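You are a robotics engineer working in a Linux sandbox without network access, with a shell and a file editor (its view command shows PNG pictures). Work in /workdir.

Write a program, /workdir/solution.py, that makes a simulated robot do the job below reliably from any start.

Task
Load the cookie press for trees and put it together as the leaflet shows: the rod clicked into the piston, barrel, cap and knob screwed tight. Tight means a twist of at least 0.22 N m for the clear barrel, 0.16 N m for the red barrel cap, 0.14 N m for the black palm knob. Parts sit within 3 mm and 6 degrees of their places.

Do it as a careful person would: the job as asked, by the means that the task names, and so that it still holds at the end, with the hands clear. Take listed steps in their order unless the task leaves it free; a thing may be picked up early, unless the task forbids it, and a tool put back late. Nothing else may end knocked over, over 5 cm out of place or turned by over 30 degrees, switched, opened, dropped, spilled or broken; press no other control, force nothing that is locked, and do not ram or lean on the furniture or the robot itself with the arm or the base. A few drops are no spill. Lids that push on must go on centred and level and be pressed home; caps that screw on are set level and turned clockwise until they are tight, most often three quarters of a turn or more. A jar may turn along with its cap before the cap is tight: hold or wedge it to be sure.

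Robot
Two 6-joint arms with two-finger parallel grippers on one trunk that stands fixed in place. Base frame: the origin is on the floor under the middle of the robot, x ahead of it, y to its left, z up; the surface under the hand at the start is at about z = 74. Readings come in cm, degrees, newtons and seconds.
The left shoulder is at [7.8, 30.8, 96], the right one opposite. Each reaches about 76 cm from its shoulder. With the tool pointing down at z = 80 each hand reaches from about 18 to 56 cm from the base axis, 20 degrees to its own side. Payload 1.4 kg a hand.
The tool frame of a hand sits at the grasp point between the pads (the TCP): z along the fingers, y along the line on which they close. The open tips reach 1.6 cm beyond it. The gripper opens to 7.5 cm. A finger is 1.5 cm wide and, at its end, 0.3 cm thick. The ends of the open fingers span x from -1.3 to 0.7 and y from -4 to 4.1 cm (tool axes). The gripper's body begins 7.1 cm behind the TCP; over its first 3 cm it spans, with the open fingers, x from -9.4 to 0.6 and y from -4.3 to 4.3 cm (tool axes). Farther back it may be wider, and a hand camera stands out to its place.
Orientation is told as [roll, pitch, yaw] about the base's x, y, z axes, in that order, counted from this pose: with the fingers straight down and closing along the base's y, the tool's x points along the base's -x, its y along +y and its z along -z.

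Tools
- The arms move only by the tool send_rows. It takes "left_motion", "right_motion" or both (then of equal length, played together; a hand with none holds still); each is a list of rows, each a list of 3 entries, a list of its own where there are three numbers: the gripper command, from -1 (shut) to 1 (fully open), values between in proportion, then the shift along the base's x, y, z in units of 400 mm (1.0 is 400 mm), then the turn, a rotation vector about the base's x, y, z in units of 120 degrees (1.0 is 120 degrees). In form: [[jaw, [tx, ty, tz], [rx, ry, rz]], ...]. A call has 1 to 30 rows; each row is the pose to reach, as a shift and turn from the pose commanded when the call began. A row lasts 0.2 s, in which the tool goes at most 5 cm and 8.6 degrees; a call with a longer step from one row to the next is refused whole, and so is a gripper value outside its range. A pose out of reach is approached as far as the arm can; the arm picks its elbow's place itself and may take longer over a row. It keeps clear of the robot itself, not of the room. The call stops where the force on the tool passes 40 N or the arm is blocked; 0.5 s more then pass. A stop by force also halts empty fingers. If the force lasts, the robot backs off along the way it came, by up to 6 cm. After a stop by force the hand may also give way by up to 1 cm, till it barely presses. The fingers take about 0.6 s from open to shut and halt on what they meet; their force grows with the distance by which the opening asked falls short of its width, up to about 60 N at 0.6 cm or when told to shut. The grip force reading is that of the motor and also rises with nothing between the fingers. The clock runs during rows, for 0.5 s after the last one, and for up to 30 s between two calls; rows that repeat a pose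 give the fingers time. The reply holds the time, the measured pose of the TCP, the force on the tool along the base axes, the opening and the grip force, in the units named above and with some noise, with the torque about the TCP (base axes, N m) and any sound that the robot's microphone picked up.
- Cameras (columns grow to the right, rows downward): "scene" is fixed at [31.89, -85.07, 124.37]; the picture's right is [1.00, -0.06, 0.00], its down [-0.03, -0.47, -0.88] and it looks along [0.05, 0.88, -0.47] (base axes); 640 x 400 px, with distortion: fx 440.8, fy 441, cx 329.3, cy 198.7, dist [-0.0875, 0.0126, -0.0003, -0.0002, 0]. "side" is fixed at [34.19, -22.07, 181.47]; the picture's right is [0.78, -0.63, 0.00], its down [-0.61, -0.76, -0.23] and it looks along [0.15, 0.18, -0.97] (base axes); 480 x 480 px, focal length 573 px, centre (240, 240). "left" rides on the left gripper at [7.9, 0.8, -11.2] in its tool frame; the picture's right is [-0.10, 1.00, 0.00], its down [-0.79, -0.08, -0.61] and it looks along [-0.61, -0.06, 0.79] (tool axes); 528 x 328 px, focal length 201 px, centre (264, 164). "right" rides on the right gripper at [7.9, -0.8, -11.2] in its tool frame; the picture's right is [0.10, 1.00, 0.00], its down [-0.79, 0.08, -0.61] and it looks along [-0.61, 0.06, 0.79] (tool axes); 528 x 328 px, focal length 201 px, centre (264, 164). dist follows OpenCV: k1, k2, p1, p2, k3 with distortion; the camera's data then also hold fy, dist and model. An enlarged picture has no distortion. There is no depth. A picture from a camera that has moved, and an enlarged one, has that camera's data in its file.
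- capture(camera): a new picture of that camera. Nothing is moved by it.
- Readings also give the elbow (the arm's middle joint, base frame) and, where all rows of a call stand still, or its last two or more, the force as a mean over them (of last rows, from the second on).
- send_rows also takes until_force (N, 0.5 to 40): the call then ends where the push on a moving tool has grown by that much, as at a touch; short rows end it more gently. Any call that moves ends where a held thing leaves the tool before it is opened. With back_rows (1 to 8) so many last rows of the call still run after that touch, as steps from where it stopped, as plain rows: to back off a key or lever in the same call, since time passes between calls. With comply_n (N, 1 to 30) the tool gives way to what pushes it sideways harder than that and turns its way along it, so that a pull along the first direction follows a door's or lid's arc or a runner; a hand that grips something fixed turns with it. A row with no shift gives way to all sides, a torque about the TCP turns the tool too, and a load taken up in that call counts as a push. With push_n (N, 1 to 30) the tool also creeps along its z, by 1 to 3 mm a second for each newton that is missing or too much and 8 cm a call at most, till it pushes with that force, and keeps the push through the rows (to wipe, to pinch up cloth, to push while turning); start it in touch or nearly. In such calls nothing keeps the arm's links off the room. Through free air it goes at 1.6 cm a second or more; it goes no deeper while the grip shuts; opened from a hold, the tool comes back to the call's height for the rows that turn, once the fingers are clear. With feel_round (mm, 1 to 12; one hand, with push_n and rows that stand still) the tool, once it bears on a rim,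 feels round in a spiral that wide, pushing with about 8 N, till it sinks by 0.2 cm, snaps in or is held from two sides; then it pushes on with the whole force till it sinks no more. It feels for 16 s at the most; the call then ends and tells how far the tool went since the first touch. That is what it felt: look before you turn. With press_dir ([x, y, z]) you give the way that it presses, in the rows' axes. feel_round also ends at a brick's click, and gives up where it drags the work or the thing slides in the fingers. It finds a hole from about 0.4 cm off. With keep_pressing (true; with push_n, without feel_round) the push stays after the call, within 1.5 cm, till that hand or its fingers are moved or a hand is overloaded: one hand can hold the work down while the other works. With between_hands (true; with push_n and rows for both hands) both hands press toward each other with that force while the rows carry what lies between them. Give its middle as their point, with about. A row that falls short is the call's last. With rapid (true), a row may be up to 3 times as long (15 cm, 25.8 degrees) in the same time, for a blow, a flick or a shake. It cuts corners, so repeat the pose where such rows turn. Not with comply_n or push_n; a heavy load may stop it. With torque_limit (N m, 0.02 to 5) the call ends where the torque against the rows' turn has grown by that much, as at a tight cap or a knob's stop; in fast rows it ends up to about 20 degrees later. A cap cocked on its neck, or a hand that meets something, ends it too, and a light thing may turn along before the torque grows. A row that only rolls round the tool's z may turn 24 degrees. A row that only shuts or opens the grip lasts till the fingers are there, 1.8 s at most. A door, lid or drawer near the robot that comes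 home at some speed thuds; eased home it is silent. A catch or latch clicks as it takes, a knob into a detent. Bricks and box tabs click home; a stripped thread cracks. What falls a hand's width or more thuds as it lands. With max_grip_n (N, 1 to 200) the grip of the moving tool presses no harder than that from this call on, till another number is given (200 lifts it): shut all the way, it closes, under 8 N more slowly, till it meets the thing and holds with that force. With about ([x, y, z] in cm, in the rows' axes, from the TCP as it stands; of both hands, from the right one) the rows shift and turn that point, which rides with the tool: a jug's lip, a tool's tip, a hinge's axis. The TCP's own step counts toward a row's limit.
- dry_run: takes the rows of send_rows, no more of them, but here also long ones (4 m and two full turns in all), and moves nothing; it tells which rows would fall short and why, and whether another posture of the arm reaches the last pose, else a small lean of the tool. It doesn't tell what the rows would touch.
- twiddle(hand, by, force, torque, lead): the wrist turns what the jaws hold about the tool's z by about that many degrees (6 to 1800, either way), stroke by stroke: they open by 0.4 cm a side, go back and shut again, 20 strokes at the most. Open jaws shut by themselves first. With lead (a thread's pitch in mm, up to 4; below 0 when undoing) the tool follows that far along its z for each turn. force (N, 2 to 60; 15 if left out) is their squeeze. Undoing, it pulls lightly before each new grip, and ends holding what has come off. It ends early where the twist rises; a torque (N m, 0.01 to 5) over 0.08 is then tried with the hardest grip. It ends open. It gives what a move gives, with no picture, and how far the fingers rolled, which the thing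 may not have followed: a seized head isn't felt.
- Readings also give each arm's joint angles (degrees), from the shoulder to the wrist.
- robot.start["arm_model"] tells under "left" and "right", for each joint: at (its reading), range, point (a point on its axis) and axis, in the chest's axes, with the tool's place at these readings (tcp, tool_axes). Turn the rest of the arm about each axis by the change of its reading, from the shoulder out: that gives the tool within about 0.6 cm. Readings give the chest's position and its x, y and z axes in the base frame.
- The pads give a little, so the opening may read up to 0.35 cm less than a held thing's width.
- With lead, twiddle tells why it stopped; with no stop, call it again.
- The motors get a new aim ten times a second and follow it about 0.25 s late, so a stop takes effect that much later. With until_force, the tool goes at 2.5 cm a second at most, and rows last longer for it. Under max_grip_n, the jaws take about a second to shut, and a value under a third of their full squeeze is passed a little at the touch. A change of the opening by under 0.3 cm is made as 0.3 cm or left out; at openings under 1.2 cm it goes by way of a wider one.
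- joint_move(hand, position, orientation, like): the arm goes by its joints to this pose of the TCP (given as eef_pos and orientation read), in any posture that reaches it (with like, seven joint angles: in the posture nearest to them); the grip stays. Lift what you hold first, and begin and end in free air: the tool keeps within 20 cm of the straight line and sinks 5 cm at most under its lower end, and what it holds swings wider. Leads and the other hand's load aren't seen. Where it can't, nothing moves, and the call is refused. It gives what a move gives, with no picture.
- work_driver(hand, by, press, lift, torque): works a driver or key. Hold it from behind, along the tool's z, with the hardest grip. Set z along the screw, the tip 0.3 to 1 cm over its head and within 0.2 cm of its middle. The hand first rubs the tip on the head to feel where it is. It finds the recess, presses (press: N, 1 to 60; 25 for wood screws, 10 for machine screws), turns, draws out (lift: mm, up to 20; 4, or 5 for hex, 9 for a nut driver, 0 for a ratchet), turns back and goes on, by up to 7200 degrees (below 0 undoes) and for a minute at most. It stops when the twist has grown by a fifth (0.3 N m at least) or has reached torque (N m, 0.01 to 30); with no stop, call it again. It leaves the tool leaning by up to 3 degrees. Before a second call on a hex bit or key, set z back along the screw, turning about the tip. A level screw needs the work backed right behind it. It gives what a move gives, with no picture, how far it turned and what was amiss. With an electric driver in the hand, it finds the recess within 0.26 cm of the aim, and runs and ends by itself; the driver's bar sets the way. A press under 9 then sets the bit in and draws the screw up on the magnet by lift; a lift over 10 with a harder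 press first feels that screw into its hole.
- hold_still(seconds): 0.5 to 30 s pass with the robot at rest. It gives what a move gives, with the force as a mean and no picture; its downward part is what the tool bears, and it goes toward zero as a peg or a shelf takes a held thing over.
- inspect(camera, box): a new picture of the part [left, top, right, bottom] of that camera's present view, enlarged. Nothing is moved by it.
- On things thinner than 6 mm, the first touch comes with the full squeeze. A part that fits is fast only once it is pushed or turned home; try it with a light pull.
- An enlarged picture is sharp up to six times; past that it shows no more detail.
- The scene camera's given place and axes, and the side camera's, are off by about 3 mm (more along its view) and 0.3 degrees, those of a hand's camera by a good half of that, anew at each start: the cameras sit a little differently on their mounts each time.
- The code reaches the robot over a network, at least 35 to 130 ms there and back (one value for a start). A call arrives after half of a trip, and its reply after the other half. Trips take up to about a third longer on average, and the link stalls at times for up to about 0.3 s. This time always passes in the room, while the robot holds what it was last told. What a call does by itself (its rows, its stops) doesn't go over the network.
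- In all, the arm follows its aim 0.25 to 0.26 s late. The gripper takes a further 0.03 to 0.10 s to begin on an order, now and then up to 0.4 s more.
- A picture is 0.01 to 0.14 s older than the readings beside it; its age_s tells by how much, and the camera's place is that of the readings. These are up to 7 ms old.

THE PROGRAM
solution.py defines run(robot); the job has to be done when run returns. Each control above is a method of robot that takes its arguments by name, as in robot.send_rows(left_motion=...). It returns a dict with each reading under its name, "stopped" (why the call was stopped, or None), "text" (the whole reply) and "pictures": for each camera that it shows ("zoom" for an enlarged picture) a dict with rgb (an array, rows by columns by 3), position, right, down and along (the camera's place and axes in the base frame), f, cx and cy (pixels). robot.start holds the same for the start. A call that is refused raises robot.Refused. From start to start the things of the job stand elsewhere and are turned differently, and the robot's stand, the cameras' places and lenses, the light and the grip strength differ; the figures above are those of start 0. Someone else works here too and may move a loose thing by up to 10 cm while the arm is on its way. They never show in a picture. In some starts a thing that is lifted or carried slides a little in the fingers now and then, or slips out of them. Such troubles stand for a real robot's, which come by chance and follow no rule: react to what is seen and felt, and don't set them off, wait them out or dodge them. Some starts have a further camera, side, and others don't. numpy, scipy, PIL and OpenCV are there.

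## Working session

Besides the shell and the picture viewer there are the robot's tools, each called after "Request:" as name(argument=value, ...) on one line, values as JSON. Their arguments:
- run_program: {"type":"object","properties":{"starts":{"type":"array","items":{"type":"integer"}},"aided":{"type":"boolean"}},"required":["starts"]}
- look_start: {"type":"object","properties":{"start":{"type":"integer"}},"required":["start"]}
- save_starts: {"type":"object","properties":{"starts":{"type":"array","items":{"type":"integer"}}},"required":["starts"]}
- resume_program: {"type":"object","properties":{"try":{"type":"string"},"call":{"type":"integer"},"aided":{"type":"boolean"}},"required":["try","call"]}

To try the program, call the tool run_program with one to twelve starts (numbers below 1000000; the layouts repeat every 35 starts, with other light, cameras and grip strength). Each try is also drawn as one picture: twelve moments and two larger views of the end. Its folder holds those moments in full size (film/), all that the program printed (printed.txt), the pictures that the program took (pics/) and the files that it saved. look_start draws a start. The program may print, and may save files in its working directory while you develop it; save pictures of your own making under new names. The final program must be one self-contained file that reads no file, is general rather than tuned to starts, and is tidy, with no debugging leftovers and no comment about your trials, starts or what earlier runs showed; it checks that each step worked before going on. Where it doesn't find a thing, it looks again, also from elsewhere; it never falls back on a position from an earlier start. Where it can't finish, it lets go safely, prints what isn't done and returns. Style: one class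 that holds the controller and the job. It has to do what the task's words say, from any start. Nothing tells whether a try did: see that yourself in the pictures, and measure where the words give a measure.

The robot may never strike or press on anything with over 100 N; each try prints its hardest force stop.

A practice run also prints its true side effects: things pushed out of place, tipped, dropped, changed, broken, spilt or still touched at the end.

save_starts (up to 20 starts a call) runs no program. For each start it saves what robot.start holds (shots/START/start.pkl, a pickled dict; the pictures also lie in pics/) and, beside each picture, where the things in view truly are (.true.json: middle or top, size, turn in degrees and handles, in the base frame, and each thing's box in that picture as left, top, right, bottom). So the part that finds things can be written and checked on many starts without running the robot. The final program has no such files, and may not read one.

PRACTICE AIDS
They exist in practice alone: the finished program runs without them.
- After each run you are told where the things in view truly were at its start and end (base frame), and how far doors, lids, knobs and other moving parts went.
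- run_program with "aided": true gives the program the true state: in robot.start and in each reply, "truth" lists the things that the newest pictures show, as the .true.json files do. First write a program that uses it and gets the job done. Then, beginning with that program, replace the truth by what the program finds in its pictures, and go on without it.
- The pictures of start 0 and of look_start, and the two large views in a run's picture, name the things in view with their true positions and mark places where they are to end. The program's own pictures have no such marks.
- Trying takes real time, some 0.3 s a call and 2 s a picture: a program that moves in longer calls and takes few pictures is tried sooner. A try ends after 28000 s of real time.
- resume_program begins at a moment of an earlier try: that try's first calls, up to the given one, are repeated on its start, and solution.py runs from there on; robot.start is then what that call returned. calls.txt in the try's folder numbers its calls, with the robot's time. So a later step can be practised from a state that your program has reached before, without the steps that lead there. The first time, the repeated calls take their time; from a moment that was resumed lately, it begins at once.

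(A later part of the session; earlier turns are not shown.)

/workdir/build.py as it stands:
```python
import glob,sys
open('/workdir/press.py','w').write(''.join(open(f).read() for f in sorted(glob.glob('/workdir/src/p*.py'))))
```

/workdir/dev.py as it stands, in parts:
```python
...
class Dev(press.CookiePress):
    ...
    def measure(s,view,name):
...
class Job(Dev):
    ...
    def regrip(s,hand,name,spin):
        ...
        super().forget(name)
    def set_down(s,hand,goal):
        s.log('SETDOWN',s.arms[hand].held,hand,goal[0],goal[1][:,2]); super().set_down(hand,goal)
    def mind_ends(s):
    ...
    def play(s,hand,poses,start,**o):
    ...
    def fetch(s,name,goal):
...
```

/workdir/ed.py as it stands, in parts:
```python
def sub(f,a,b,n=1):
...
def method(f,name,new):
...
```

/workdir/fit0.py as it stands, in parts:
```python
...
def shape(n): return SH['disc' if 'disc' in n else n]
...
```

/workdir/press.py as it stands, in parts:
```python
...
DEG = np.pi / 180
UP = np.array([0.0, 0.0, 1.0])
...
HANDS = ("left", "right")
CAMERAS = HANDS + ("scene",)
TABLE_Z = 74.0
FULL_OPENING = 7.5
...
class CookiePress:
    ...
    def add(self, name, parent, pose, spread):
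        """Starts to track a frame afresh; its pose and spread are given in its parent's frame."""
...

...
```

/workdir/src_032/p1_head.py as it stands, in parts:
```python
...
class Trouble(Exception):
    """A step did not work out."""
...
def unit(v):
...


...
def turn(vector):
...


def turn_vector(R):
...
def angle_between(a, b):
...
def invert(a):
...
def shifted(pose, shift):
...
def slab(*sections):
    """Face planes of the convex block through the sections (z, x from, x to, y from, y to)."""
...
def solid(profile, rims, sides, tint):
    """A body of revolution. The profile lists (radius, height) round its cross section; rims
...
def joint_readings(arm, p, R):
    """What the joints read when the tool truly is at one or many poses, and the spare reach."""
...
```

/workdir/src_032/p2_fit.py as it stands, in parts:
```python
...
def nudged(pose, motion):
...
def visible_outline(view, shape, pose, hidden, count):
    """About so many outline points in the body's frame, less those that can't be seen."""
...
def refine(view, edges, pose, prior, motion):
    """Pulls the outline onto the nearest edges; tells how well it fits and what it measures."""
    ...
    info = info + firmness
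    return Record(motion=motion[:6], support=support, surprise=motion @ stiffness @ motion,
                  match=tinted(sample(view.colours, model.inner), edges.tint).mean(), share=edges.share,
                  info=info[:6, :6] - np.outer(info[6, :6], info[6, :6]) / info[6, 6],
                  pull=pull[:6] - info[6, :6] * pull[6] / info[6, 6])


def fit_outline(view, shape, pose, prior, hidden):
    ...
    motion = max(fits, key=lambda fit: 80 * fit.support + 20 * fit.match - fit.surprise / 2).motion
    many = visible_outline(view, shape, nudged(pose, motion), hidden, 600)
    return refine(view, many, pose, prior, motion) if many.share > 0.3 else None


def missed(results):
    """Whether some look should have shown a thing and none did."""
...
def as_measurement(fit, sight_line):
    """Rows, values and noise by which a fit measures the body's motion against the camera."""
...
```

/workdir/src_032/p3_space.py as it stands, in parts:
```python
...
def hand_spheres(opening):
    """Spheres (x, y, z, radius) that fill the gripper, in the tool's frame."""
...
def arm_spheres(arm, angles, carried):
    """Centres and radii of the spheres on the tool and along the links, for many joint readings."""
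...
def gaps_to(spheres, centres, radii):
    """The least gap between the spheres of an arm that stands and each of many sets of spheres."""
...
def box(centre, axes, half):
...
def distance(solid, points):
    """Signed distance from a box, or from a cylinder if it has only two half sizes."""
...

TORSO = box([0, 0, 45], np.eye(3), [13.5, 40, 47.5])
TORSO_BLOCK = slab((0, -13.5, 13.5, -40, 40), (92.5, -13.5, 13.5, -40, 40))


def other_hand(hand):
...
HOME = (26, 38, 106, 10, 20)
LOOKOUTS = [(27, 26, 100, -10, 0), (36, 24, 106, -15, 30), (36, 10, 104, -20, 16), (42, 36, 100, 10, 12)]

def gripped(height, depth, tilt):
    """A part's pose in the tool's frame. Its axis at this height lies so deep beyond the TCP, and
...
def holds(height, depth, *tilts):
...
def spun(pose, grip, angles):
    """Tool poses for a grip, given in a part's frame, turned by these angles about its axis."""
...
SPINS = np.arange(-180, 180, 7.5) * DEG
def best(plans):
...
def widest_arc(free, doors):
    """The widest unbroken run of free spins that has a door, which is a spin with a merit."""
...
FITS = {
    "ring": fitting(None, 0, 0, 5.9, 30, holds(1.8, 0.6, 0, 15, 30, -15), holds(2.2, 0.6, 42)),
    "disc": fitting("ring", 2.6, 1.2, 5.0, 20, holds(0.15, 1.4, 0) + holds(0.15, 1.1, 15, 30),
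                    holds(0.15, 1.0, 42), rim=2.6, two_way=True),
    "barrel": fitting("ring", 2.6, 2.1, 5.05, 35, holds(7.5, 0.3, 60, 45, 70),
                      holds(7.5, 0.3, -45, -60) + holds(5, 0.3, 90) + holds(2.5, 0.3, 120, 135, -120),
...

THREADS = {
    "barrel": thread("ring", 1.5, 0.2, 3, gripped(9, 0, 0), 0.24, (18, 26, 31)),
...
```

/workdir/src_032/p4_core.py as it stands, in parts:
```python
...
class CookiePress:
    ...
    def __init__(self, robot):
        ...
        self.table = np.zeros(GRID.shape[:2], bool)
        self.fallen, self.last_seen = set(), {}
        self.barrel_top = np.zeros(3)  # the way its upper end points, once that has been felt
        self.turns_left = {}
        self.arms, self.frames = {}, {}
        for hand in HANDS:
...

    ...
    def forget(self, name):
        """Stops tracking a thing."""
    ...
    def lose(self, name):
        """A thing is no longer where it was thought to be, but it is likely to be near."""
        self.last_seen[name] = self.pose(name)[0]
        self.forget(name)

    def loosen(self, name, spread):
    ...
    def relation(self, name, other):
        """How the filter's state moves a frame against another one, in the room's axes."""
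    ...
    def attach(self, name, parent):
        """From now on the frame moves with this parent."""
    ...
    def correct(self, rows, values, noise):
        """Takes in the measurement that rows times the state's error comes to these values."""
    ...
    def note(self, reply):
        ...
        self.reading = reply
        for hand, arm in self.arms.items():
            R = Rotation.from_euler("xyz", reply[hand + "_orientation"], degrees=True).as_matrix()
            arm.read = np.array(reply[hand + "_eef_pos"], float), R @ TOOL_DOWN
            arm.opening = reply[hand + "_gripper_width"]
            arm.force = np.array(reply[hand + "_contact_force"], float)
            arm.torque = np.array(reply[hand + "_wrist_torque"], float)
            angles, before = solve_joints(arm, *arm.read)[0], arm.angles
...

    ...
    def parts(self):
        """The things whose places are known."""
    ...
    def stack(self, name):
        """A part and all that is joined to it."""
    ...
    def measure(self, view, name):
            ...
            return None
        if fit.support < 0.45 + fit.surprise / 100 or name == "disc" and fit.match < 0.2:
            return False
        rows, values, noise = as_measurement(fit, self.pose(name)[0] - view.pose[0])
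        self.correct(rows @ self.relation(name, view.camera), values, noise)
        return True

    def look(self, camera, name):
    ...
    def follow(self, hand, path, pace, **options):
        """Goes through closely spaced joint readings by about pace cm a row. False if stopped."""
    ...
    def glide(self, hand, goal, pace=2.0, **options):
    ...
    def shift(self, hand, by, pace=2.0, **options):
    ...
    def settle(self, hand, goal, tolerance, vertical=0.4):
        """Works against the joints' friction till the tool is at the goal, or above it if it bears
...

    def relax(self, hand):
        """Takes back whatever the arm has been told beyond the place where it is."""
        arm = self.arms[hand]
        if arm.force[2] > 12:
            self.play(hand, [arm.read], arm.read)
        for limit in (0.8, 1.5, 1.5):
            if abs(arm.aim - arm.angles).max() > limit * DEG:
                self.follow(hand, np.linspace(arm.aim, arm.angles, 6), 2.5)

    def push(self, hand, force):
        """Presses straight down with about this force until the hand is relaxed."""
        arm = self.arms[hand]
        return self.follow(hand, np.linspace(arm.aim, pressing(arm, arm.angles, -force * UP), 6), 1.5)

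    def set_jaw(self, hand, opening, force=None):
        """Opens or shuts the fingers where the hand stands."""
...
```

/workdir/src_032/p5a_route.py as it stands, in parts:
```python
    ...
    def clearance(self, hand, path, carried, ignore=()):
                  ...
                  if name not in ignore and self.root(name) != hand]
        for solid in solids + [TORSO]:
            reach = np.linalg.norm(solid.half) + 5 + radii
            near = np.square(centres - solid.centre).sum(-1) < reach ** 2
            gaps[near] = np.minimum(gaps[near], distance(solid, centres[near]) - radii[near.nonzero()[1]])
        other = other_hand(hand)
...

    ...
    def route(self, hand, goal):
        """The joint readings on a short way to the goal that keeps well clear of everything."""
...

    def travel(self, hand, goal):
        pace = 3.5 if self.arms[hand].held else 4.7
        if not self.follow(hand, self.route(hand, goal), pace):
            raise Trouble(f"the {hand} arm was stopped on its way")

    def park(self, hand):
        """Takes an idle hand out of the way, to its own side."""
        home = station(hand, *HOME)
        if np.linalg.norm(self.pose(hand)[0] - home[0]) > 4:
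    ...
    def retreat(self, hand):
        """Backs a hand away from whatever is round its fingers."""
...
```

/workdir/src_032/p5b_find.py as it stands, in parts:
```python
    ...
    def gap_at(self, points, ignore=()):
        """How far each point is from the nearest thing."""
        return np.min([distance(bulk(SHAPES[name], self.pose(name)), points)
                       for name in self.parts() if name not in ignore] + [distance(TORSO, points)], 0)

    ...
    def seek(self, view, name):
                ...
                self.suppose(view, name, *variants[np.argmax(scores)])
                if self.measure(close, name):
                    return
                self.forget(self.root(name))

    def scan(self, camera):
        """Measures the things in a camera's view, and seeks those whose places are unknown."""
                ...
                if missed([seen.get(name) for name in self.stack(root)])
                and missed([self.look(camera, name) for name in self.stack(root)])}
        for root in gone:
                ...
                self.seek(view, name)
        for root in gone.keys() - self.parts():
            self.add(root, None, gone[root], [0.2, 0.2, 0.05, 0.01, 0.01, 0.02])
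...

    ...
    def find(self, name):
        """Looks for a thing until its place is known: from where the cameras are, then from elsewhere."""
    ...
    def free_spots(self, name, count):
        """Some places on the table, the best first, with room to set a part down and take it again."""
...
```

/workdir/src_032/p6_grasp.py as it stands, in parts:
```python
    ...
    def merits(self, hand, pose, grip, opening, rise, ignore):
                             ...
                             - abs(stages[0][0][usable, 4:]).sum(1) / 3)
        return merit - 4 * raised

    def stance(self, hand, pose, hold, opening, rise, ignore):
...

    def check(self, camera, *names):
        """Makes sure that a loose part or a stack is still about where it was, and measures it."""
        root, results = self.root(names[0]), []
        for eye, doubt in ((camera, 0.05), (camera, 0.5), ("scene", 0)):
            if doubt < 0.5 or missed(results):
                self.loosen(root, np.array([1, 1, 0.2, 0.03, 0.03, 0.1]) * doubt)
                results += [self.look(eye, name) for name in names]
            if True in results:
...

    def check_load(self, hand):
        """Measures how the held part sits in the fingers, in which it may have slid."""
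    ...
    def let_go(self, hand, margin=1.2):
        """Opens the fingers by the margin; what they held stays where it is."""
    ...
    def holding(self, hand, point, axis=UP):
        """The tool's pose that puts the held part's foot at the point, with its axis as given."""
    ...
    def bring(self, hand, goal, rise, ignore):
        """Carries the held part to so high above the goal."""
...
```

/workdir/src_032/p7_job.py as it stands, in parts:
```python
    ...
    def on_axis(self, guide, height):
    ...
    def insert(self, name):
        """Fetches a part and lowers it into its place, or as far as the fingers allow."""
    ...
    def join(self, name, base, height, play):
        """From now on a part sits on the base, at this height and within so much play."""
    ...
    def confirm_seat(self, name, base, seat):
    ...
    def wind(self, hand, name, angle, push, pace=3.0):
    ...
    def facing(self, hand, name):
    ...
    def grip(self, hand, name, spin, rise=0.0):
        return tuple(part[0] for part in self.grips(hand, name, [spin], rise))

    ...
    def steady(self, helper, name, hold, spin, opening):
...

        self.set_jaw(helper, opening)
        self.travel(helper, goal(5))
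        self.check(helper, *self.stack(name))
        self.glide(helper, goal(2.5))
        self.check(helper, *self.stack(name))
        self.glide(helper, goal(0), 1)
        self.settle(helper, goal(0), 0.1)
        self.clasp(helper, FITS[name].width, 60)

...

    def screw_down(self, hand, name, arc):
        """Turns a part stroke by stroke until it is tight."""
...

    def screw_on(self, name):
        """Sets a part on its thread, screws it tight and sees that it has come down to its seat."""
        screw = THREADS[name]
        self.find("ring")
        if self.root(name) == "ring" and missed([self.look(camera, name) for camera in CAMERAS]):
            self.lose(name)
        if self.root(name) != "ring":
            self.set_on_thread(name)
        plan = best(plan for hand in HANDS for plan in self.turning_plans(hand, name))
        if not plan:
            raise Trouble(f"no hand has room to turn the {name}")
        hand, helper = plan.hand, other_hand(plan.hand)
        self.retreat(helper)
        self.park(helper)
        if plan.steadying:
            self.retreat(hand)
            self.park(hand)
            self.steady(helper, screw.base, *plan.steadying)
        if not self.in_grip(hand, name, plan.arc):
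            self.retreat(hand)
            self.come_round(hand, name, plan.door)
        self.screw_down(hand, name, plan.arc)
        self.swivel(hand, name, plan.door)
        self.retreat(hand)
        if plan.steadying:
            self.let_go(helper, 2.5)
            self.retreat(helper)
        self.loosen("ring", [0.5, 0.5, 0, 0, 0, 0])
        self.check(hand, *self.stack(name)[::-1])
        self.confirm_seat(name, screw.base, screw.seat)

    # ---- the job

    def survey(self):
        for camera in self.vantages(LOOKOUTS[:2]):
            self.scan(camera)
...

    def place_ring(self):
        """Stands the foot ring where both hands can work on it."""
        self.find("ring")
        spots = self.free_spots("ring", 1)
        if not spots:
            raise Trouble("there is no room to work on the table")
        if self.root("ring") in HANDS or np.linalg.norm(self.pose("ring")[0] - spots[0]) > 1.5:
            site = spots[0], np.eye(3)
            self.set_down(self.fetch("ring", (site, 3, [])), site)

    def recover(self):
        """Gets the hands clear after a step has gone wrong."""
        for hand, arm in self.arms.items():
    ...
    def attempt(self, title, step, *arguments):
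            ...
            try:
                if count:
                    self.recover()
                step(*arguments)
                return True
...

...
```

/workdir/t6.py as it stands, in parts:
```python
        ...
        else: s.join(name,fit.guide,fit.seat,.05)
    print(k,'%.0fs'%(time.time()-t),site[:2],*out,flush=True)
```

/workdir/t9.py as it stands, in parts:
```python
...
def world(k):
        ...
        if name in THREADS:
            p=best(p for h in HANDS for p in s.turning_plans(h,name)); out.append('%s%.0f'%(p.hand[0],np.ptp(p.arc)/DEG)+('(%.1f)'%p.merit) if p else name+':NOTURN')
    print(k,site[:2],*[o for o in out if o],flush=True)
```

```bash
cd /workdir; cat > e40.py <<'EOF'
from ed import *
# ---- body
sub(3,'''TORSO = box([0, 0, 45], np.eye(3), [13.5, 40, 47.5])
TORSO_BLOCK = slab((0, -13.5, 13.5, -40, 40), (92.5, -13.5, 13.5, -40, 40))
''','''TRUNK = [box([0, 0, 83.2], np.eye(3), [16, 43, 6.3]), box([0, 0, 90], np.eye(3), [7, 7, 70])]
PEDESTALS = [box([6, y, 96], np.eye(3), [6.5, 7]) for y in (-30, 30)]
TRUNK_BLOCK = slab((0, -13.5, 13.5, -40, 40), (89.5, -13.5, 13.5, -40, 40))
''')
sub(4,'TORSO_BLOCK','TRUNK_BLOCK')
sub(5,'''        for solid in solids + [TORSO]:
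            reach = np.linalg.norm(solid.half) + 5 + radii
            near = np.square(centres - solid.centre).sum(-1) < reach ** 2
''','''        for solid in solids + TRUNK + PEDESTALS:
            reach = np.linalg.norm(solid.half) + 5 + radii
            near = np.square(centres - solid.centre).sum(-1) < reach ** 2
            near[:, len(carried):] &= not any(solid is pedestal for pedestal in PEDESTALS)
''')
sub(55,"[distance(TORSO, points)]","[distance(TRUNK[0], points)]")
sub(3,"(42, 36, 100, 10, 12)]","(42, 36, 100, 10, 12),\n            (32, 22, 98, -80, 0)]")
sub(3,"holds(0.15, 1.4, 0) + holds(0.15, 1.1, 15, 30)","holds(0.15, 1.3, 0) + holds(0.15, 1.1, 15, 30)")
# ---- vision
sub(2,'''    many = visible_outline(view, shape, nudged(pose, motion), hidden, 600)
    return refine(view, many, pose, prior, motion) if many.share > 0.3 else None
''','''    p, R = nudged(pose, motion)
    many = visible_outline(view, shape, (p, R), hidden, 600)
    edge_on = not (shape.flat or shape.sides) and abs(R[:, 2] @ unit(p - view.pose[0])) < 0.17
    return None if edge_on or many.share < 0.3 else refine(view, many, pose, prior, motion)
''')
sub(2,'''    return Record(motion=motion[:6], support=support, surprise=motion @ stiffness @ motion,
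''','''    return Record(motion=motion[:6], support=support, surprise=motion @ stiffness @ motion,
                  doubt=min(np.sqrt(np.trace(prior[:3, :3])), 3),
''')
sub(4,'''        if fit.support < 0.45 + fit.surprise / 100 or name == "disc" and fit.match < 0.2:
            return False
        rows, values, noise = as_measurement(fit, self.pose(name)[0] - view.pose[0])
        self.correct(rows @ self.relation(name, view.camera), values, noise)
        return True
''','''        if fit.support < 0.43 + fit.surprise / 100 + fit.doubt / 20 or name == "disc" and fit.match < 0.2:
            return False
        eye, root = view.pose[0], self.root(name)
        rows, values, noise = as_measurement(fit, self.pose(name)[0] - eye)
        self.correct(rows @ self.relation(name, view.camera), values, noise)
        if np.linalg.norm(self.unproven.get(root, eye) - eye) > 5:
            del self.unproven[root]
        return True
''')
sub(4,'''        self.fallen, self.last_seen = set(), {}
''','''        self.fallen, self.last_seen = set(), {}
        self.unproven = {}  # things that have been seen from one place only, and that place
        self.random, self.variety = np.random.default_rng(0), 0  # to plan otherwise after a failure
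''')
sub(4,'''        self.last_seen[name] = self.pose(name)[0]
''','''        if name not in self.unproven:
            self.last_seen[name] = self.pose(name)[0]
''')
sub(55,'''                if self.measure(close, name):
                    return
''','''                if self.measure(close, name):
                    self.unproven[self.root(name)] = eye
                    return
''')
sub(55,'''                and missed([self.look(camera, name) for name in self.stack(root)])}''','''                and self.verify([camera], self.stack(root), (0.05, 0.5)) is False}''')
sub(55,"for root in gone.keys() - self.parts():","for root in gone.keys() - self.parts() - self.unproven.keys():")
sub(55,'''    def scan(self, camera):''','''    def verify(self, cameras, names, doubts=(0.05, 0.5, 2)):
        """Measures a loose part or a stack with the first camera that shows it, casting further
        round if it has shifted. False if it is not there, None if it is out of sight."""
        results = []
        for doubt in doubts:
            slack = min(doubt, 0.5)
            self.loosen(self.root(names[0]), [doubt, doubt, slack / 5, slack / 30, slack / 30, slack / 10])
            for camera in cameras:
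                results += [self.look(camera, name) for name in names]
                if True in results:
                    return True
                if False in results and doubt == doubts[0]:
                    break
            if False not in results:
                return None
        return False

    def scan(self, camera):''')
method(6,'check','''
    def check(self, camera, *names):
        """Makes sure that a loose part or a stack is still about where it was, and measures it."""
        if self.verify([camera, "scene"], names) is False:
            self.lose(self.root(names[0]))
            raise Trouble(f"the {names[0]} is not where it was")
''')
sub(6,"        return merit - 4 * raised\n","        return merit - 4 * raised + self.variety * self.random.standard_normal(len(SPINS))\n")
sub(7,'''                if count:
                    self.recover()
''','''                self.variety = 0.3 * count
                if count:
                    self.recover()
''')
# ---- relax
method(4,'relax','''
    def relax(self, hand):
        """Takes back whatever the arm has been told beyond the place where it is."""
        arm = self.arms[hand]
        if arm.force[2] > 12:
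            self.play(hand, [arm.read], arm.read)
        for limit in (0.8, 1.5, 1.5):
            before, slack = arm.angles, arm.angles - arm.aim
            if abs(slack).max() > limit * DEG:
                self.follow(hand, np.linspace(arm.aim, before, 6), 2.5)
                if (arm.angles - before) @ slack > 0.7 * slack @ slack:
                    arm.aim = arm.angles  # the arm has come along, so it was not pressing
''')
method(5,'travel','''
    def travel(self, hand, goal):
        arm = self.arms[hand]
        if not self.follow(hand, self.route(hand, goal), 3.5 if arm.held else 4.7):
            raise Trouble(f"the {hand} arm was stopped on its way")
        if abs(arm.aim - arm.angles).max() > DEG:
            arm.aim = arm.angles
''')
# ---- setting down
method(6,'set_down','''
    def lower(self, hand, goal):
        """Lowers the held part onto the table at the goal, and lets it go."""
        arm, name, axis = self.arms[hand], self.arms[hand].held, goal[1][:, 2]
        self.glide(hand, self.holding(hand, goal[0] + 0.8 * UP, axis))
        self.check_load(hand)
        for _ in range(6):
            self.glide(hand, self.holding(hand, goal[0] - 0.25 * UP, axis), 0.4)
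            if arm.force[2] > 1.5:
                break
        self.let_go(hand, 2)
        self.add(name, None, (np.r_[self.pose(name)[0][:2], goal[0][2]], goal[1]),
                 [0.3, 0.3, 0.03, 0.004, 0.004, 0.06 * (abs(axis[2]) < 0.5)])

    def set_down(self, hand, goal):
        """Carries the held part to a goal on the table and leaves it there."""
        name = self.arms[hand].held
        self.bring(hand, shifted(goal, 0.5 * UP), 3, [])
        self.lower(hand, goal)
        if name == "barrel" and self.barrel_top.any():
            self.barrel_top = goal[1][:, 2]
        self.retreat(hand)
        self.check(hand, *self.stack(name))
''')
# ---- threads
method(3,'thread','''
def thread(base, seat, pitch, turns, hold, twist, steadied, steadying, hoists):
    """A part screws down to the seat on its base, and is tight when the wrist feels this twist, in
    N m. For that the other hand steadies a part lower down with one of the holds given, for which
    the stack is hoisted by one of these heights."""
    return Record(base=base, seat=seat, pitch=pitch, turns=turns, grip=invert(hold), twist=twist,
                  steadied=steadied, steadying=steadying, hoists=hoists)
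''')
s=open('src/p3_space.py').read(); i=s.index('THREADS = {')
open('src/p3_space.py','w').write(s[:i]+'''BY_THE_RING = "ring", holds(1.4, 0.7, -68, -58, -78), (6, 9, 12)
THREADS = {
    "barrel": thread("ring", 1.5, 0.2, 3.1, gripped(9, 0, 0), 0.38, *BY_THE_RING),
    "cap": thread("barrel", 8.8, 0.2, 3, gripped(0.55, 1.5, -13), 0.3, *BY_THE_RING),
    "knob": thread("rod", 9.82, 0.13, 5.9, gripped(1.9, 0.8, 15), 0.18,
                   "rod", holds(7, 0.9, -72, -65, -80), (0,)),
}
''')
method(7,'turning_plans','''
    def steadyings(self, helper, screw, hoist):
        """The ways in which the helping hand can grip the hoisted stack, with its arm's spheres."""
        arm, pose = self.arms[helper], shifted(self.facing(helper, screw.steadied), hoist * UP)
        opening = min(FITS[screw.steadied].width + 3, FULL_OPENING)
        for hold in screw.steadying:
            merit = np.minimum(*(self.merits(helper, pose, invert(shifted(hold, back * UP)), opening, 0,
                                             self.stack("ring")) for back in (0, 5)))
            angles = joint_readings(arm, *spun(pose, invert(hold), SPINS))[0]
            for k in np.flatnonzero(merit > -np.inf):
                yield merit[k], (hold, SPINS[k], opening), arm_spheres(arm, angles[k:k + 1], hand_spheres(opening))

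    def turning_plans(self, hand, name):
        """Ways for this hand to screw a part: its arc of spins, the door through which it comes
        and goes, the hoist, how the other hand steadies the stack, and the arc of the last stroke."""
        screw, arm = THREADS[name], self.arms[hand]

        def merits(rise):
            return self.merits(hand, self.facing(hand, name), screw.grip, FULL_OPENING, rise, self.stack(name))

        free, doors = merits(0) > -np.inf, merits(self.headroom(name))
        for hoist in screw.hoists:
            aloft = merits(hoist) > -np.inf
            turning = arm_spheres(arm, joint_readings(arm, *self.grips(hand, name, SPINS, hoist))[0],
                                  hand_spheres(FITS[name].width + 2))
            for merit, steadying, spheres in self.steadyings(other_hand(hand), screw, hoist):
                room = aloft & (gaps_to(spheres, *turning) > 1)
                plan = widest_arc(free if hoist else room, doors)
                last = plan and widest_arc(room & (plan.arc[0] <= SPINS) & (SPINS <= plan.arc[1]), 0 * SPINS)
                if last:
                    plan.merit = (merit + 1.5 * plan.merit + 2 * min(last.merit, 80 * DEG) - hoist / 20
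                                  + self.in_grip(hand, name, plan.arc))
                    plan.hand, plan.hoist, plan.steadying, plan.last = hand, hoist, steadying, last.arc
                    yield plan
''')
sub(7,'''        self.set_jaw(helper, opening)
        self.travel(helper, goal(5))
        self.check(helper, *self.stack(name))
        self.glide(helper, goal(2.5))
        self.check(helper, *self.stack(name))
        self.glide(helper, goal(0), 1)
''','''        self.set_jaw(helper, opening)
        self.travel(helper, goal(5))
        for back in (2.5, 0):
            if not self.verify([helper], self.stack(name), (0.05, 0.5)):
                raise Trouble(f"the {helper} hand does not see the {name}")
            self.glide(helper, goal(back), 1.2)
''')
method(7,'tighten','''
    def hoist(self, hand, name, rise):
        """Lifts the whole stack by a part that has been screwed on, and holds it upright."""
        self.relax(hand)
        site, rest = self.pose("ring"), self.pose(name)
        self.attach("ring", hand)
        self.arms[hand].held = "ring"
        self.loosen("ring", [0.1, 0.1, 0.1, DEG, DEG, 0])
        self.shift(hand, rise * UP)
        self.check_load(hand)
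        if missed([self.look(camera, "ring") for camera in (hand, "scene")]):
            self.attach(name, hand)
            self.arms[hand].held = name
            self.add("ring", None, site, [0.5, 0.5, 0.03, 0.004, 0.004, 0])
            raise Trouble(f"the {name} has not taken its thread")
        self.settle(hand, self.holding(hand, site[0] + rise * UP), 0.4)

    def tighten(self, hand, name, arc):
        """Turns a part on in short steps against the other hand. True once it is tight."""
        screw, arm, twists = THREADS[name], self.arms[hand], []
        while self.spin(hand, name) - arc[0] > 4 * DEG and len(twists) < 20:
            if not self.wind(hand, name, -6 * DEG, 0 if arm.held else 12, 1.0):
                break
            twists.append(arm.torque[2])
            if len(twists) > 2 and np.mean(twists[-3:]) > screw.twist:
                return True
        return False

    def last_stroke(self, name, plan):
        """Tightens a part that has been run down its thread. True if it is tight."""
        hand, helper, screw = plan.hand, other_hand(plan.hand), THREADS[name]
        self.regrip(hand, name, plan.last[1])
        if not plan.hoist:
            return self.tighten(hand, name, plan.last)
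        self.hoist(hand, name, plan.hoist)
        self.steady(helper, screw.steadied, *plan.steadying)
        tight = self.tighten(hand, name, plan.last)
        self.relax(hand)
        self.release(helper)
        self.lower(hand, self.under("ring"))
        return tight

    def release(self, helper):
        self.let_go(helper, 2.5)
        self.retreat(helper)
        self.park(helper)

    def under(self, name):
        """The pose in which a part stands on the table straight under where it is."""
        return np.r_[self.pose(name)[0][:2], TABLE_Z], np.eye(3)
''')
sub(7,"        site, rest = self.pose(\"ring\"), self.pose(name)\n","        site = self.pose(\"ring\")\n")
method(7,'screw_down','''
    def run_down(self, hand, name, arc):
        """Turns a part stroke by stroke by the turns that are left of its thread."""
        screw, shares = THREADS[name], [0.5, 0.9, 0.1] * 2
        while self.turns_left[name] > 0.05:
            left = self.turns_left[name] * 2 * np.pi
            stroke = min(np.ptp(arc), left)
            first = arc[0] + stroke + shares[0] * (np.ptp(arc) - stroke)
            self.regrip(hand, name, first)
            if name == "barrel" and self.turns_left[name] > screw.turns - 0.7:
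                self.mind_ends()
            if not self.wind(hand, name, -stroke, 4 if name == "knob" else 10):
                shares.pop(0)
            if not shares:
                raise Trouble(f"the {hand} hand can't turn the {name}")
            self.turns_left[name] = max(left - max(first - self.spin(hand, name), 0.1), 0) / 2 / np.pi
            p, R = self.frames[name].pose
            fall = (left / 2 / np.pi - self.turns_left[name]) * screw.pitch
            self.frames[name].pose = p - min(fall, max(p[2] - screw.seat, 0)) * UP, R
            self.loosen(name, [0, 0, 0.1, 0, 0, 0])
''')
method(7,'screw_on','''
    def screw_on(self, name):
        """Sets a part on its thread, screws it tight and sees that it has come down to its seat."""
        screw = THREADS[name]
        if self.root(name) != "ring":
            self.find("ring")
            if name == "barrel" and np.linalg.norm(self.pose("ring")[0] - self.site) > 4:
                self.place_ring()
        if self.in_place(name, screw.base, screw.seat + 0.3, 0.6):
            self.turns_left.setdefault(name, screw.turns)
        else:
            self.set_on_thread(name)
        plan = best(plan for hand in HANDS for plan in self.turning_plans(hand, name))
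        if not plan:
            raise Trouble(f"the hands have no room to turn the {name}")
        hand, helper = plan.hand, other_hand(plan.hand)
        self.release(helper)
        if not plan.hoist:
            self.release(hand)
            self.steady(helper, screw.steadied, *plan.steadying)
        if not self.in_grip(hand, name, plan.arc):
            self.retreat(hand)
            self.come_round(hand, name, plan.door)
        self.run_down(hand, name, plan.arc)
        tight = self.last_stroke(name, plan)
        self.swivel(hand, name, plan.door)
        self.retreat(hand)
        self.release(helper)
        self.loosen("ring", [0.5, 0.5, 0, 0, 0, 0])
        self.check(hand, *self.stack(name)[::-1])
        if not tight:
            self.turns_left[name] = 0.5
            raise Trouble(f"the {name} is not tight yet")
        self.confirm_seat(name, screw.base, screw.seat)
''')
method(7,'drop_in','''
    def in_place(self, name, base, seat, tolerance=0.3):
        """Looks whether a part is on the stack, as it may be after a step has gone wrong."""
        self.find("ring")
        if self.root(name) == "ring":
            self.check("scene", *self.stack("ring"))
            if missed([self.look(camera, name) for camera in CAMERAS]):
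                self.lose(name)
        self.find(name)
        if self.root(name) == name and self.seated(name, base, seat, tolerance):
            self.join(name, base, self.height(name, base), 0.05)
        return self.root(name) == "ring"

    def drop_in(self, name, play):
        """Puts in a part that needs no force, and sees that it has come to rest at its seat."""
        fit = FITS[name]
        if not self.in_place(name, fit.guide, fit.seat):
            hand = self.insert(name)
            self.let_go(hand, 0.8)
            self.join(name, fit.guide, fit.seat, play)
            self.loosen(name, [0, 0, 0.25, 0.04, 0.04, 0])
            self.retreat(hand)
            self.check(hand, fit.guide)
        self.confirm_seat(name, fit.guide, fit.seat)
''')
method(7,'seated','''
    def seated(self, name, base, seat, tolerance=0.3):
        (p, R), axis = self.pose(name), self.pose(base)[1][:, 2]
        height = self.height(name, base)
        return (abs(height - seat) < tolerance and angle_between(R[:, 2], axis) < 5 * DEG
                and np.linalg.norm(p - self.on_axis(base, height)) < 0.6)
''')
method(7,'place_ring','''
    def place_ring(self):
        """Stands the foot ring where both hands can work on it."""
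        self.find("ring")
        spots = self.free_spots("ring", 1)
        if not spots:
            raise Trouble("there is no room to work on the table")
        self.site = spots[0]
        if self.root("ring") in HANDS or np.linalg.norm(self.pose("ring")[0] - self.site) > 1.5:
            goal = self.site, np.eye(3)
            self.set_down(self.fetch("ring", (goal, 3, [])), goal)
''')
sub(4,"        self.turns_left = {}\n","        self.site, self.turns_left = None, {}\n")
sub(7,'''        for hand, arm in self.arms.items():
            if arm.held:
                self.retreat(hand)
''','''        for hand, arm in self.arms.items():
            if arm.held == "ring" and "barrel" in self.stack(hand):
                self.park(other_hand(hand))
                self.lower(hand, self.under("ring"))
            self.retreat(hand)
''')
EOF
python e40.py && python build.py && grep -n "TORSO" src/*.py dev.py t9.py; python - <<'EOF'
import re
s=open('/workdir/t9.py').read()
s=s.replace("""'%s%.0f'%(p.hand[0],np.ptp(p.arc)/DEG)+'(%.1f)'%p.merit""","X")
s=s.replace("""out.append('%s%.0f'%(p.hand[0],np.ptp(p.arc)/DEG)+('(%.1f)'%p.merit) if p""","""out.append('%s%.0f/%.0f^%d'%(p.hand[0],np.ptp(p.arc)/DEG,np.ptp(p.last)/DEG,p.hoist)+('(%.1f)'%p.merit) if p""")
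s=s.replace("print(k,site[:2],","print(k,'%.0fs'%(time.time()-t),site[:2],")
open('/workdir/t9.py','w').write(s)
EOF
nproc; for r in "range(0,9)" "range(9,18)" "range(18,27)" "range(27,35)"; do (python t9.py "$r" > /tmp/t9_$(echo $r|tr -dc 0-9).txt 2>&1 &) ; done; sleep 200; cat /tmp/t9_09.txt /tmp/t9_918.txt /tmp/t9_1827.txt /tmp/t9_2735.txt
```

```text
2
0 5s [35. -2.] l240/60^9(12.2) r90/52^6(7.4) l165/165^0(10.0)
1 6s [ 32. -10.] r240/52^12(11.7) r255/60^9(12.5) r225/225^0(11.6)
2 5s [ 35. -11.] r240/60^12(12.0) r240/60^9(11.6) r225/225^0(11.6)
3 5s [29. -1.] l240/75^9(11.9) l240/45^9(11.7) r225/225^0(11.6)
4 6s [29. -6.] r240/45^9(11.6) r255/52^9(12.3) l165/165^0(10.2)
5 7s [29. -8.] l240/52^9(12.0) r255/52^9(12.3) r225/225^0(11.5)
6 6s [31.  4.] l240/52^12(11.8) l240/52^9(11.9) r180/180^0(10.4)
7 6s [34. -6.] r240/60^9(12.1) cap:l2.5 r240/52^9(11.9) r225/225^0(11.6)
8 6s [29.  2.] r240/75^12(11.7) l240/52^9(11.8) l225/225^0(11.6)
9 5s [35.  2.] l240/60^12(12.0) cap:r3.3 cap:NOTURN r165/165^0(10.0)
10 20s [ 33. -11.] barrel:VIAl r240/60^12(12.0) r255/68^9(12.8) r225/225^0(11.6)
11 6s [31.  3.] l240/52^12(11.8) l240/52^9(11.9) l225/225^0(11.2)
12 20s [29.  1.] BARREL:NONE[70.  1.] r240/75^9(11.9) r240/45^9(11.7) l225/225^0(11.6)
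13 12s [29. -9.] barrel:VIAl r240/82^12(11.6) r255/52^9(12.3) r225/225^0(11.5)
14 9s [35. -2.] barrel:VIAl r240/60^9(12.1) cap:NOTURN l165/165^0(10.0)
15 3s [31.  2.] r240/60^12(12.0) l240/52^9(11.9) l225/225^0(11.5)
16 3s [42.  1.] barrel:NOTURN cap:NOTURN l120/120^0(8.9)
17 3s [29. -3.] l240/52^12(11.7) r240/45^9(11.7) r225/225^0(11.6)
18 6s [30.  2.] l240/82^12(11.8) l240/45^9(11.7) l225/225^0(11.6)
19 18s [32.  4.] barrel:VIAr l240/60^12(10.7) l240/52^9(11.9) r165/165^0(10.0)
20 6s [29. -1.] l240/52^9(11.8) r240/52^9(11.8) r225/225^0(11.6)
21 10s [34.  5.] l240/60^12(12.0) dough:VIAr l240/52^9(11.9) l225/225^0(11.5)
22 6s [29. -3.] r240/45^9(11.7) r240/45^9(11.7) r225/225^0(11.6)
23 5s [33.  9.] l240/60^12(12.0) l240/60^9(12.1) l225/225^0(11.6)
24 9s [35. -7.] r240/60^12(12.0) r240/52^9(11.6) COLLAR:NONE[ 20. -22.] r225/225^0(11.6)
25 3s [30. -1.] l240/82^12(11.9) r240/52^9(11.8) r225/225^0(11.6)
26 3s [29.  4.] r240/52^12(11.7) l240/45^12(11.5) l225/225^0(11.3)
27 6s [29.  4.] r240/75^9(12.1) l240/45^9(11.7) l225/225^0(11.3)
28 21s [31. -3.] barrel:VIAl l240/60^9(12.1) r240/52^9(11.9) r225/225^0(11.2)
29 6s [29.  2.] l240/75^9(11.8) l240/52^9(11.8) l225/225^0(11.6)
30 6s [32. -5.] l240/52^9(11.4) r240/52^9(11.9) r225/225^0(11.4)
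31 5s [33.  5.] r240/52^9(12.0) l240/52^9(11.9) l225/225^0(11.5)
32 6s [31. -2.] l240/60^12(11.8) r240/52^9(11.9) r225/225^0(11.5)
33 5s [33. -5.] r240/52^12(11.7) r240/52^9(10.9) r225/225^0(11.5)
34 4s [33. -3.] r240/52^9(11.8) r240/45^9(11.6) l180/180^0(10.4)
```

```bash
cd /workdir; cat > t13.py <<'EOF'
from t9 import *
import collections
s=world(0)
for n in list(s.parts()):
    s.forget(n)
print(s.arms['left'].limits.T/DEG)
for site in ([29,0],[35,2],[42,1],[35,10]):
  s.rest('ring',np.r_[site,74.],np.eye(3),.1); s.join('barrel','ring',1.5,.05)
  for name in ('barrel','cap'):
    if name=='cap':
        s.join('piston','barrel',7.6,.05); s.join('rod','piston',.8,.05); s.join('cap','barrel',8.8,.05)
    res=[]
    for tilt in (-90,-78,-68,-58,-48,50,60,70,80,90):
        THREADS[name].steadying=holds(1.4,.7,tilt); row=[]
        for h in (3,6,9,12,15):
            THREADS[name].hoists=(h,)
            P=[p for hand in HANDS for p in s.turning_plans(hand,name)]
            row.append('%3.0f'%max([np.ptp(p.last)/DEG for p in P]) if P else '  .')
        res.append('%d:%s'%(tilt,''.join(row)))
    print(site,name,' |'.join(res),flush=True)
  for n in ('cap','rod','piston'): s.forget(n)
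EOF
python t13.py
```

```text
[[-173.    -87.99  -11.77  -74.24  -88.   -118.  ]
 [ 148.    118.01  161.23  101.76   88.    118.  ]]
[29, 0] barrel -90:  .  .  .  .  . |-78:  .  . 82 82  . |-68:  . 52 52 52  . |-58:  .  .  .  .  . |-48:  .  .  .  .  . |50:  .  .  .  .  . |60:  .  .  .  .  . |70:  .  .  .  .  . |80:  .  .  .  .  . |90:  .  .  .  .  .
[29, 0] cap -90:  .  .  .  .  . |-78:  .  . 52  .  . |-68:  . 52 52  .  . |-58:  .  .  .  .  . |-48:  .  .  .  .  . |50:  .  .  .  .  . |60:  .  .  .  .  . |70:  .  .  .  .  . |80:  .  .  .  .  . |90:  .  .  .  .  .
[35, 2] barrel -90:  .  .  .  .  . |-78:  .  . 90 67  . |-68:  . 67 67 67  . |-58:  .  .  .  .  . |-48:  .  .  .  .  . |50:  .  .  .  .  . |60:  .  .  .  .  . |70:  .  .  .  .  . |80:  .  .  . 52  . |90:  .  .  .  .  .
[35, 2] cap -90:  .  .  .  .  . |-78:  .  .  .  .  . |-68:  . 45  .  .  . |-58:  .  .  .  .  . |-48:  .  .  .  .  . |50:  .  .  .  .  . |60:  .  .  .  .  . |70:  .  .  .  .  . |80:  .  .  .  .  . |90:  .  .  .  .  .
[42, 1] barrel -90:  .  .  .  .  . |-78:  .  .  .  .  . |-68:  . 52  .  .  . |-58:  .  .  .  .  . |-48:  .  .  .  .  . |50:  .  .  .  .  . |60:  .  .  .  .  . |70:  .  .  .  .  . |80:  .  .  .  .  . |90:  .  .  .  .  .
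[42, 1] cap -90:  .  .  .  .  . |-78:  .  .  .  .  . |-68:  .  .  .  .  . |-58:  .  .  .  .  . |-48:  .  .  .  .  . |50:  .  .  .  .  . |60:  .  .  .  .  . |70:  .  .  .  .  . |80:  .  .  .  .  . |90:  .  .  .  .  .
[35, 10] barrel -90:  .  .  .  .  . |-78:  .  . 90 90 75 |-68:  . 67 67 67 67 |-58:  .  .  .  .  . |-48:  .  .  .  .  . |50:  .  .  .  .  . |60:  .  .  .  .  . |70:  .  .  .  .  . |80:  .  . 45 45 45 |90:  .  .  .240 75
[35, 10] cap -90:  .  .  .  .  . |-78:  .  . 60  .  . |-68:  . 67 60  .  . |-58:  .  .  .  .  . |-48:  .  .  .  .  . |50:  .  .  .  .  . |60:  .  .  .  .  . |70:  .  .  .  .  . |80:  .  . 60  .  . |90:  .  .  .  .  .
```

```bash
cd /workdir; cat > t14.py <<'EOF'
from t9 import *
s=world(0)
for n in list(s.parts()): s.forget(n)
st=lambda a:''.join('#' if x else '.' for x in a)
for site in ([31,0],):
  s.rest('ring',np.r_[site,74.],np.eye(3),.1); s.join('barrel','ring',1.5,.05)
  for name in ('barrel','cap'):
    if name=='cap':
        s.join('piston','barrel',7.6,.05); s.join('rod','piston',.8,.05); s.join('cap','barrel',8.8,.05)
    hand='left'; screw=THREADS[name]; arm=s.arms[hand]
    screw.steadying=holds(1.4,.7,-68,-78,-90,70,80,90)
    for hoist in (6,9,12):
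        aloft=s.merits(hand,s.facing(hand,name),screw.grip,FULL_OPENING,hoist,s.stack(name))>-np.inf
        turning=arm_spheres(arm,joint_readings(arm,*s.grips(hand,name,SPINS,hoist))[0],hand_spheres(FITS[name].width+2))
        print(name,hoist,'aloft'.ljust(37),st(aloft))
        for i,(merit,(hold,spin,op),sph) in enumerate(s.steadyings('right',screw,hoist)):
            if hoist!=9: continue
            g=gaps_to(sph,*turning); tilt=turn_vector(TOOL_DOWN.T@hold[1])[1]/DEG
            a=joint_readings(s.arms['right'],*spun(shifted(s.facing('right','ring'),hoist*UP),invert(hold),[spin]))[0][0]/DEG
            print('   t%4.0f s%5.0f m%4.1f'%(tilt,spin/DEG,merit),('%4.0f'*6)%tuple(a),st(g>1),'%.1f'%np.median(g))
EOF
python t14.py
```

```text
barrel 6 aloft                                 ........#################################.......
barrel 9 aloft                                 ........#################################.......
   t -68 s -120 m 4.2   23  41 106  24  68  98 ###########.....................################ 1.3
   t -68 s -112 m 4.3   23  48  93  50  68  78 ############.....................############### 1.3
   t -68 s -105 m 3.7   24  55  79  72  66  62 #############.....................############## 1.3
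   t -78 s -120 m 3.1   23  47 107  12  78 103 ################....###.....#################### 3.8
   t -78 s -112 m 3.4   23  55  88  58  78  69 #################....###.....################### 3.8
   t  70 s    7 m 3.3   46  18 145 -53  11  -4 ................................................ -1.0
   t  70 s   15 m 3.9   41  18 143 -51  22  -9 ................................................ -1.0
   t  70 s   22 m 4.2   38  18 141 -46  33 -13 ................................................ -1.0
   t  70 s   30 m 4.6   34  19 137 -40  42 -19 ................................................ -1.0
   t  70 s   38 m 4.6   32  19 132 -30  51 -27 ................................................ -1.0
   t  70 s   45 m 4.5   30  21 127 -18  59 -36 ................................................ -1.0
   t  70 s   52 m 4.3   29  23 119  -0  65 -50 ................................................ -0.9
   t  70 s   60 m 4.0   28  27 109  23  69 -68 ................................................ -0.9
   t  70 s   68 m 2.9   28  33  96  49  70 -89 ................................................ -0.9
   t  80 s   30 m 3.4   32  31 141 -68  47 -11 ......................................########.. 0.2
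   t  80 s   38 m 4.2   29  30 137 -60  57 -16 .......................................########. 0.2
   t  80 s   45 m 3.9   27  30 131 -48  66 -23 ........................................######## 0.2
   t  80 s   52 m 3.2   26  29 124 -28  73 -36 #........................................####### 0.2
   t  80 s   60 m 2.9   26  31 113   7  79 -61 ##........................................###### 0.2
barrel 12 aloft                                 ........###############...###############.......
cap 6 aloft                                 ........#########...............#########.......
cap 9 aloft                                 ........#######...................#######.......
   t -68 s -120 m 4.2   23  41 106  24  68  98 ###########.....................################ 1.4
   t -68 s -112 m 4.3   23  48  93  50  68  78 ############.....................############### 1.4
   t -68 s -105 m 3.7   24  55  79  72  66  62 ############......................############## 1.4
   t -78 s -120 m 3.1   23  47 107  12  78 103 #############........##......################### 3.9
   t -78 s -112 m 3.4   23  55  88  58  78  69 ############..........##......################## 3.7
   t  70 s    7 m 3.3   46  18 145 -53  11  -4 ................................................ -0.8
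   t  70 s   15 m 3.9   41  18 143 -51  22  -9 ................................................ -0.8
   t  70 s   22 m 4.2   38  18 141 -46  33 -13 ................................................ -0.8
   t  70 s   30 m 4.6   34  19 137 -40  42 -19 ................................................ -0.8
   t  70 s   38 m 4.6   32  19 132 -30  51 -27 ................................................ -0.8
   t  70 s   45 m 4.5   30  21 127 -18  59 -36 ................................................ -0.8
   t  70 s   52 m 4.3   29  23 119  -0  65 -50 ................................................ -0.8
   t  70 s   60 m 4.0   28  27 109  23  69 -68 ................................................ -0.8
   t  70 s   68 m 2.9   28  33  96  49  70 -89 ................................................ -0.8
   t  80 s   30 m 3.4   32  31 141 -68  47 -11 ....................................#.########.# 0.2
   t  80 s   38 m 4.2   29  30 137 -60  57 -16 #....................................#.########. 0.2
   t  80 s   45 m 3.9   27  30 131 -48  66 -23 .#....................................#.######## 0.3
   t  80 s   52 m 3.2   26  29 124 -28  73 -36 #.#....................................#.####### 0.4
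   t  80 s   60 m 2.9   26  31 113   7  79 -61 ##.#....................................#.###### 0.4
cap 12 aloft                                 ........#####.......................#####.......
```

```bash
cd /workdir; cat > e41.py <<'EOF'
from ed import *
method(7,'facing','''
    def facing(self, hand, name, shift=0):
        """A frame at an upright part's foot, from which the spins of this hand are counted."""
        p = self.pose(name)[0] + shift
        out = p - self.arms[hand].foot
        return p, turn(np.arctan2(out[1], out[0]) * UP)
''')
method(7,'grips','''
    def grips(self, hand, name, spins, shift=0):
        """The tool's poses for screwing a part at these spins."""
        return spun(self.facing(hand, name, shift), THREADS[name].grip, spins)
''')
sub(7,"self.grips(hand, name, [spin], rise))","self.grips(hand, name, [spin], rise * UP))")
sub(7,"shifted(self.facing(helper, screw.steadied), hoist * UP)","self.facing(helper, screw.steadied, hoist)")
method(7,'turning_plans','''
    def turning_plans(self, hand, name):
        """Ways for this hand to screw a part: its arc of spins, the door through which it comes
        and goes, the hoist, how the other hand steadies the stack, and the arc of the last stroke."""
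        screw, arm, stack = THREADS[name], self.arms[hand], self.stack(name)

        def merits(shift):
            return self.merits(hand, self.facing(hand, name, shift), screw.grip, FULL_OPENING, 0, stack)

        free, doors = merits(0) > -np.inf, merits(self.headroom(name) * UP)
        for rise, pull in screw.hoists:
            hoist = rise * UP - pull * self.facing(hand, name)[1][:, 0]
            if pull and self.gap_at(self.pose("ring")[0] + np.linspace(rise * UP, hoist, 4), stack).min() < 4.5:
                continue
            aloft = merits(hoist) > -np.inf
            turning = arm_spheres(arm, joint_readings(arm, *self.grips(hand, name, SPINS, hoist))[0],
                                  hand_spheres(FITS[name].width + 2))
            for merit, steadying, spheres in self.steadyings(other_hand(hand), screw, hoist):
                room = aloft & (gaps_to(spheres, *turning) > 1)
                plan = widest_arc(free if rise else room, doors)
                last = plan and widest_arc(room & (plan.arc[0] <= SPINS) & (SPINS <= plan.arc[1]), 0 * SPINS)
                if last:
                    plan.merit = (merit + 1.5 * plan.merit + 2 * min(last.merit, 70 * DEG) - rise / 20 - pull / 8
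                                  + self.in_grip(hand, name, plan.arc))
                    plan.hand, plan.hoist, plan.steadying, plan.last = hand, hoist, steadying, last.arc
                    yield plan
''')
sub(3,"holds(1.4, 0.7, -68, -58, -78), (6, 9, 12)","holds(1.4, 0.7, -68, -78), [(rise, pull) for rise in (6.5, 9, 12) for pull in (0, 5, 10)]")
sub(3,"holds(7, 0.9, -72, -65, -80), (0,))","holds(7, 0.9, -72, -65, -80), [(0, 0)])")
sub(3,"the stack is hoisted by one of these heights.","the stack is hoisted by one of the pairs of a rise and a pull towards the turning arm.")
method(7,'hoist','''
    def hoist(self, hand, name, shift):
        """Lifts the whole stack by a part that has been screwed on, and holds it upright."""
        self.relax(hand)
        self.site = np.r_[self.pose("ring")[0][:2], TABLE_Z]
        self.attach("ring", hand)
        self.arms[hand].held = "ring"
        self.loosen("ring", [0.1, 0.1, 0.1, DEG, DEG, 0])
        self.shift(hand, shift[2] * UP)
        self.check_load(hand)
        if missed([self.look(camera, "ring") for camera in (hand, "scene")]):
            self.attach(name, hand)
            self.arms[hand].held = name
            self.add("ring", None, (self.site, np.eye(3)), [0.5, 0.5, 0.03, 0.004, 0.004, 0])
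            raise Trouble(f"the {name} has not taken its thread")
        self.settle(hand, self.holding(hand, self.site + shift), 0.4)

    def stand_stack(self, hand):
        """Takes the hoisted stack back to its site."""
        self.relax(hand)
        self.release(other_hand(hand))
        self.glide(hand, self.holding(hand, np.r_[self.site[:2], self.pose("ring")[0][2]]))
        self.lower(hand, (self.site, np.eye(3)))
''')
method(7,'last_stroke','''
    def last_stroke(self, name, plan):
        """Tightens a part that has been run down its thread. True if it is tight."""
        self.regrip(plan.hand, name, plan.last[1])
        if not plan.hoist.any():
            return self.tighten(plan.hand, name, plan.last)
        self.hoist(plan.hand, name, plan.hoist)
        self.steady(other_hand(plan.hand), THREADS[name].steadied, *plan.steadying)
        tight = self.tighten(plan.hand, name, plan.last)
        self.stand_stack(plan.hand)
        return tight
''')
method(7,'under','')
method(7,'release','''
    def release(self, hand):
        """Lets go and takes the hand out of the way."""
        if self.arms[hand].jaw == -1:
            self.let_go(hand, 2.5)
        self.retreat(hand)
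        self.park(hand)
''')
sub(7,"        if not plan.hoist:\n","        if not plan.hoist.any():\n")
sub(7,'''                self.park(other_hand(hand))
                self.lower(hand, self.under("ring"))
''','''                self.stand_stack(hand)
''')
EOF
python e41.py && python build.py; sed -i 's/p.hoist)+/p.hoist[2])+("<%.0f"%np.hypot(*p.hoist[:2]) if p.hoist[0] else "")+/' t9.py; grep -n "def release" -B8 -A12 src/p7_job.py | head -40; python t9.py "(0,9,14,16,26)"
```

```text
303-        if not plan.hoist.any():
304-            return self.tighten(plan.hand, name, plan.last)
305-        self.hoist(plan.hand, name, plan.hoist)
306-        self.steady(other_hand(plan.hand), THREADS[name].steadied, *plan.steadying)
307-        tight = self.tighten(plan.hand, name, plan.last)
308-        self.stand_stack(plan.hand)
309-        return tight
310-
311:    def release(self, hand):
312-        """Lets go and takes the hand out of the way."""
313-        if self.arms[hand].jaw == -1:
314-            self.let_go(hand, 2.5)
315-        self.retreat(hand)
316-        self.park(hand)
317-
318-    def mind_ends(self):
319-        """The barrel's ends look alike, but only the lower one takes the ring's thread."""
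320-        if self.height("barrel", "ring") < THREADS["barrel"].seat + 0.25:
321-            frame = self.frames["barrel"]
322-            if frame.parent == "ring":
323-                self.attach("barrel", None)
0 4s [35. -2.] l240/60^9(12.2) r90/52^6(8.0) l165/165^0(9.6)
9 4s [35.  2.] l240/60^12(12.0) cap:r3.3 r67/45^9<5(6.5) r165/165^0(9.6)
14 10s [35. -2.] barrel:VIAl r240/60^9(12.1) r90/52^9<5(7.3) l165/165^0(9.6)
16 3s [42.  1.] l225/60^9<5(10.9) l45/45^9<10(4.2) l120/120^0(8.5)
26 4s [29.  4.] r240/52^12(11.7) l240/45^12(11.5) l225/225^0(11.0)
```

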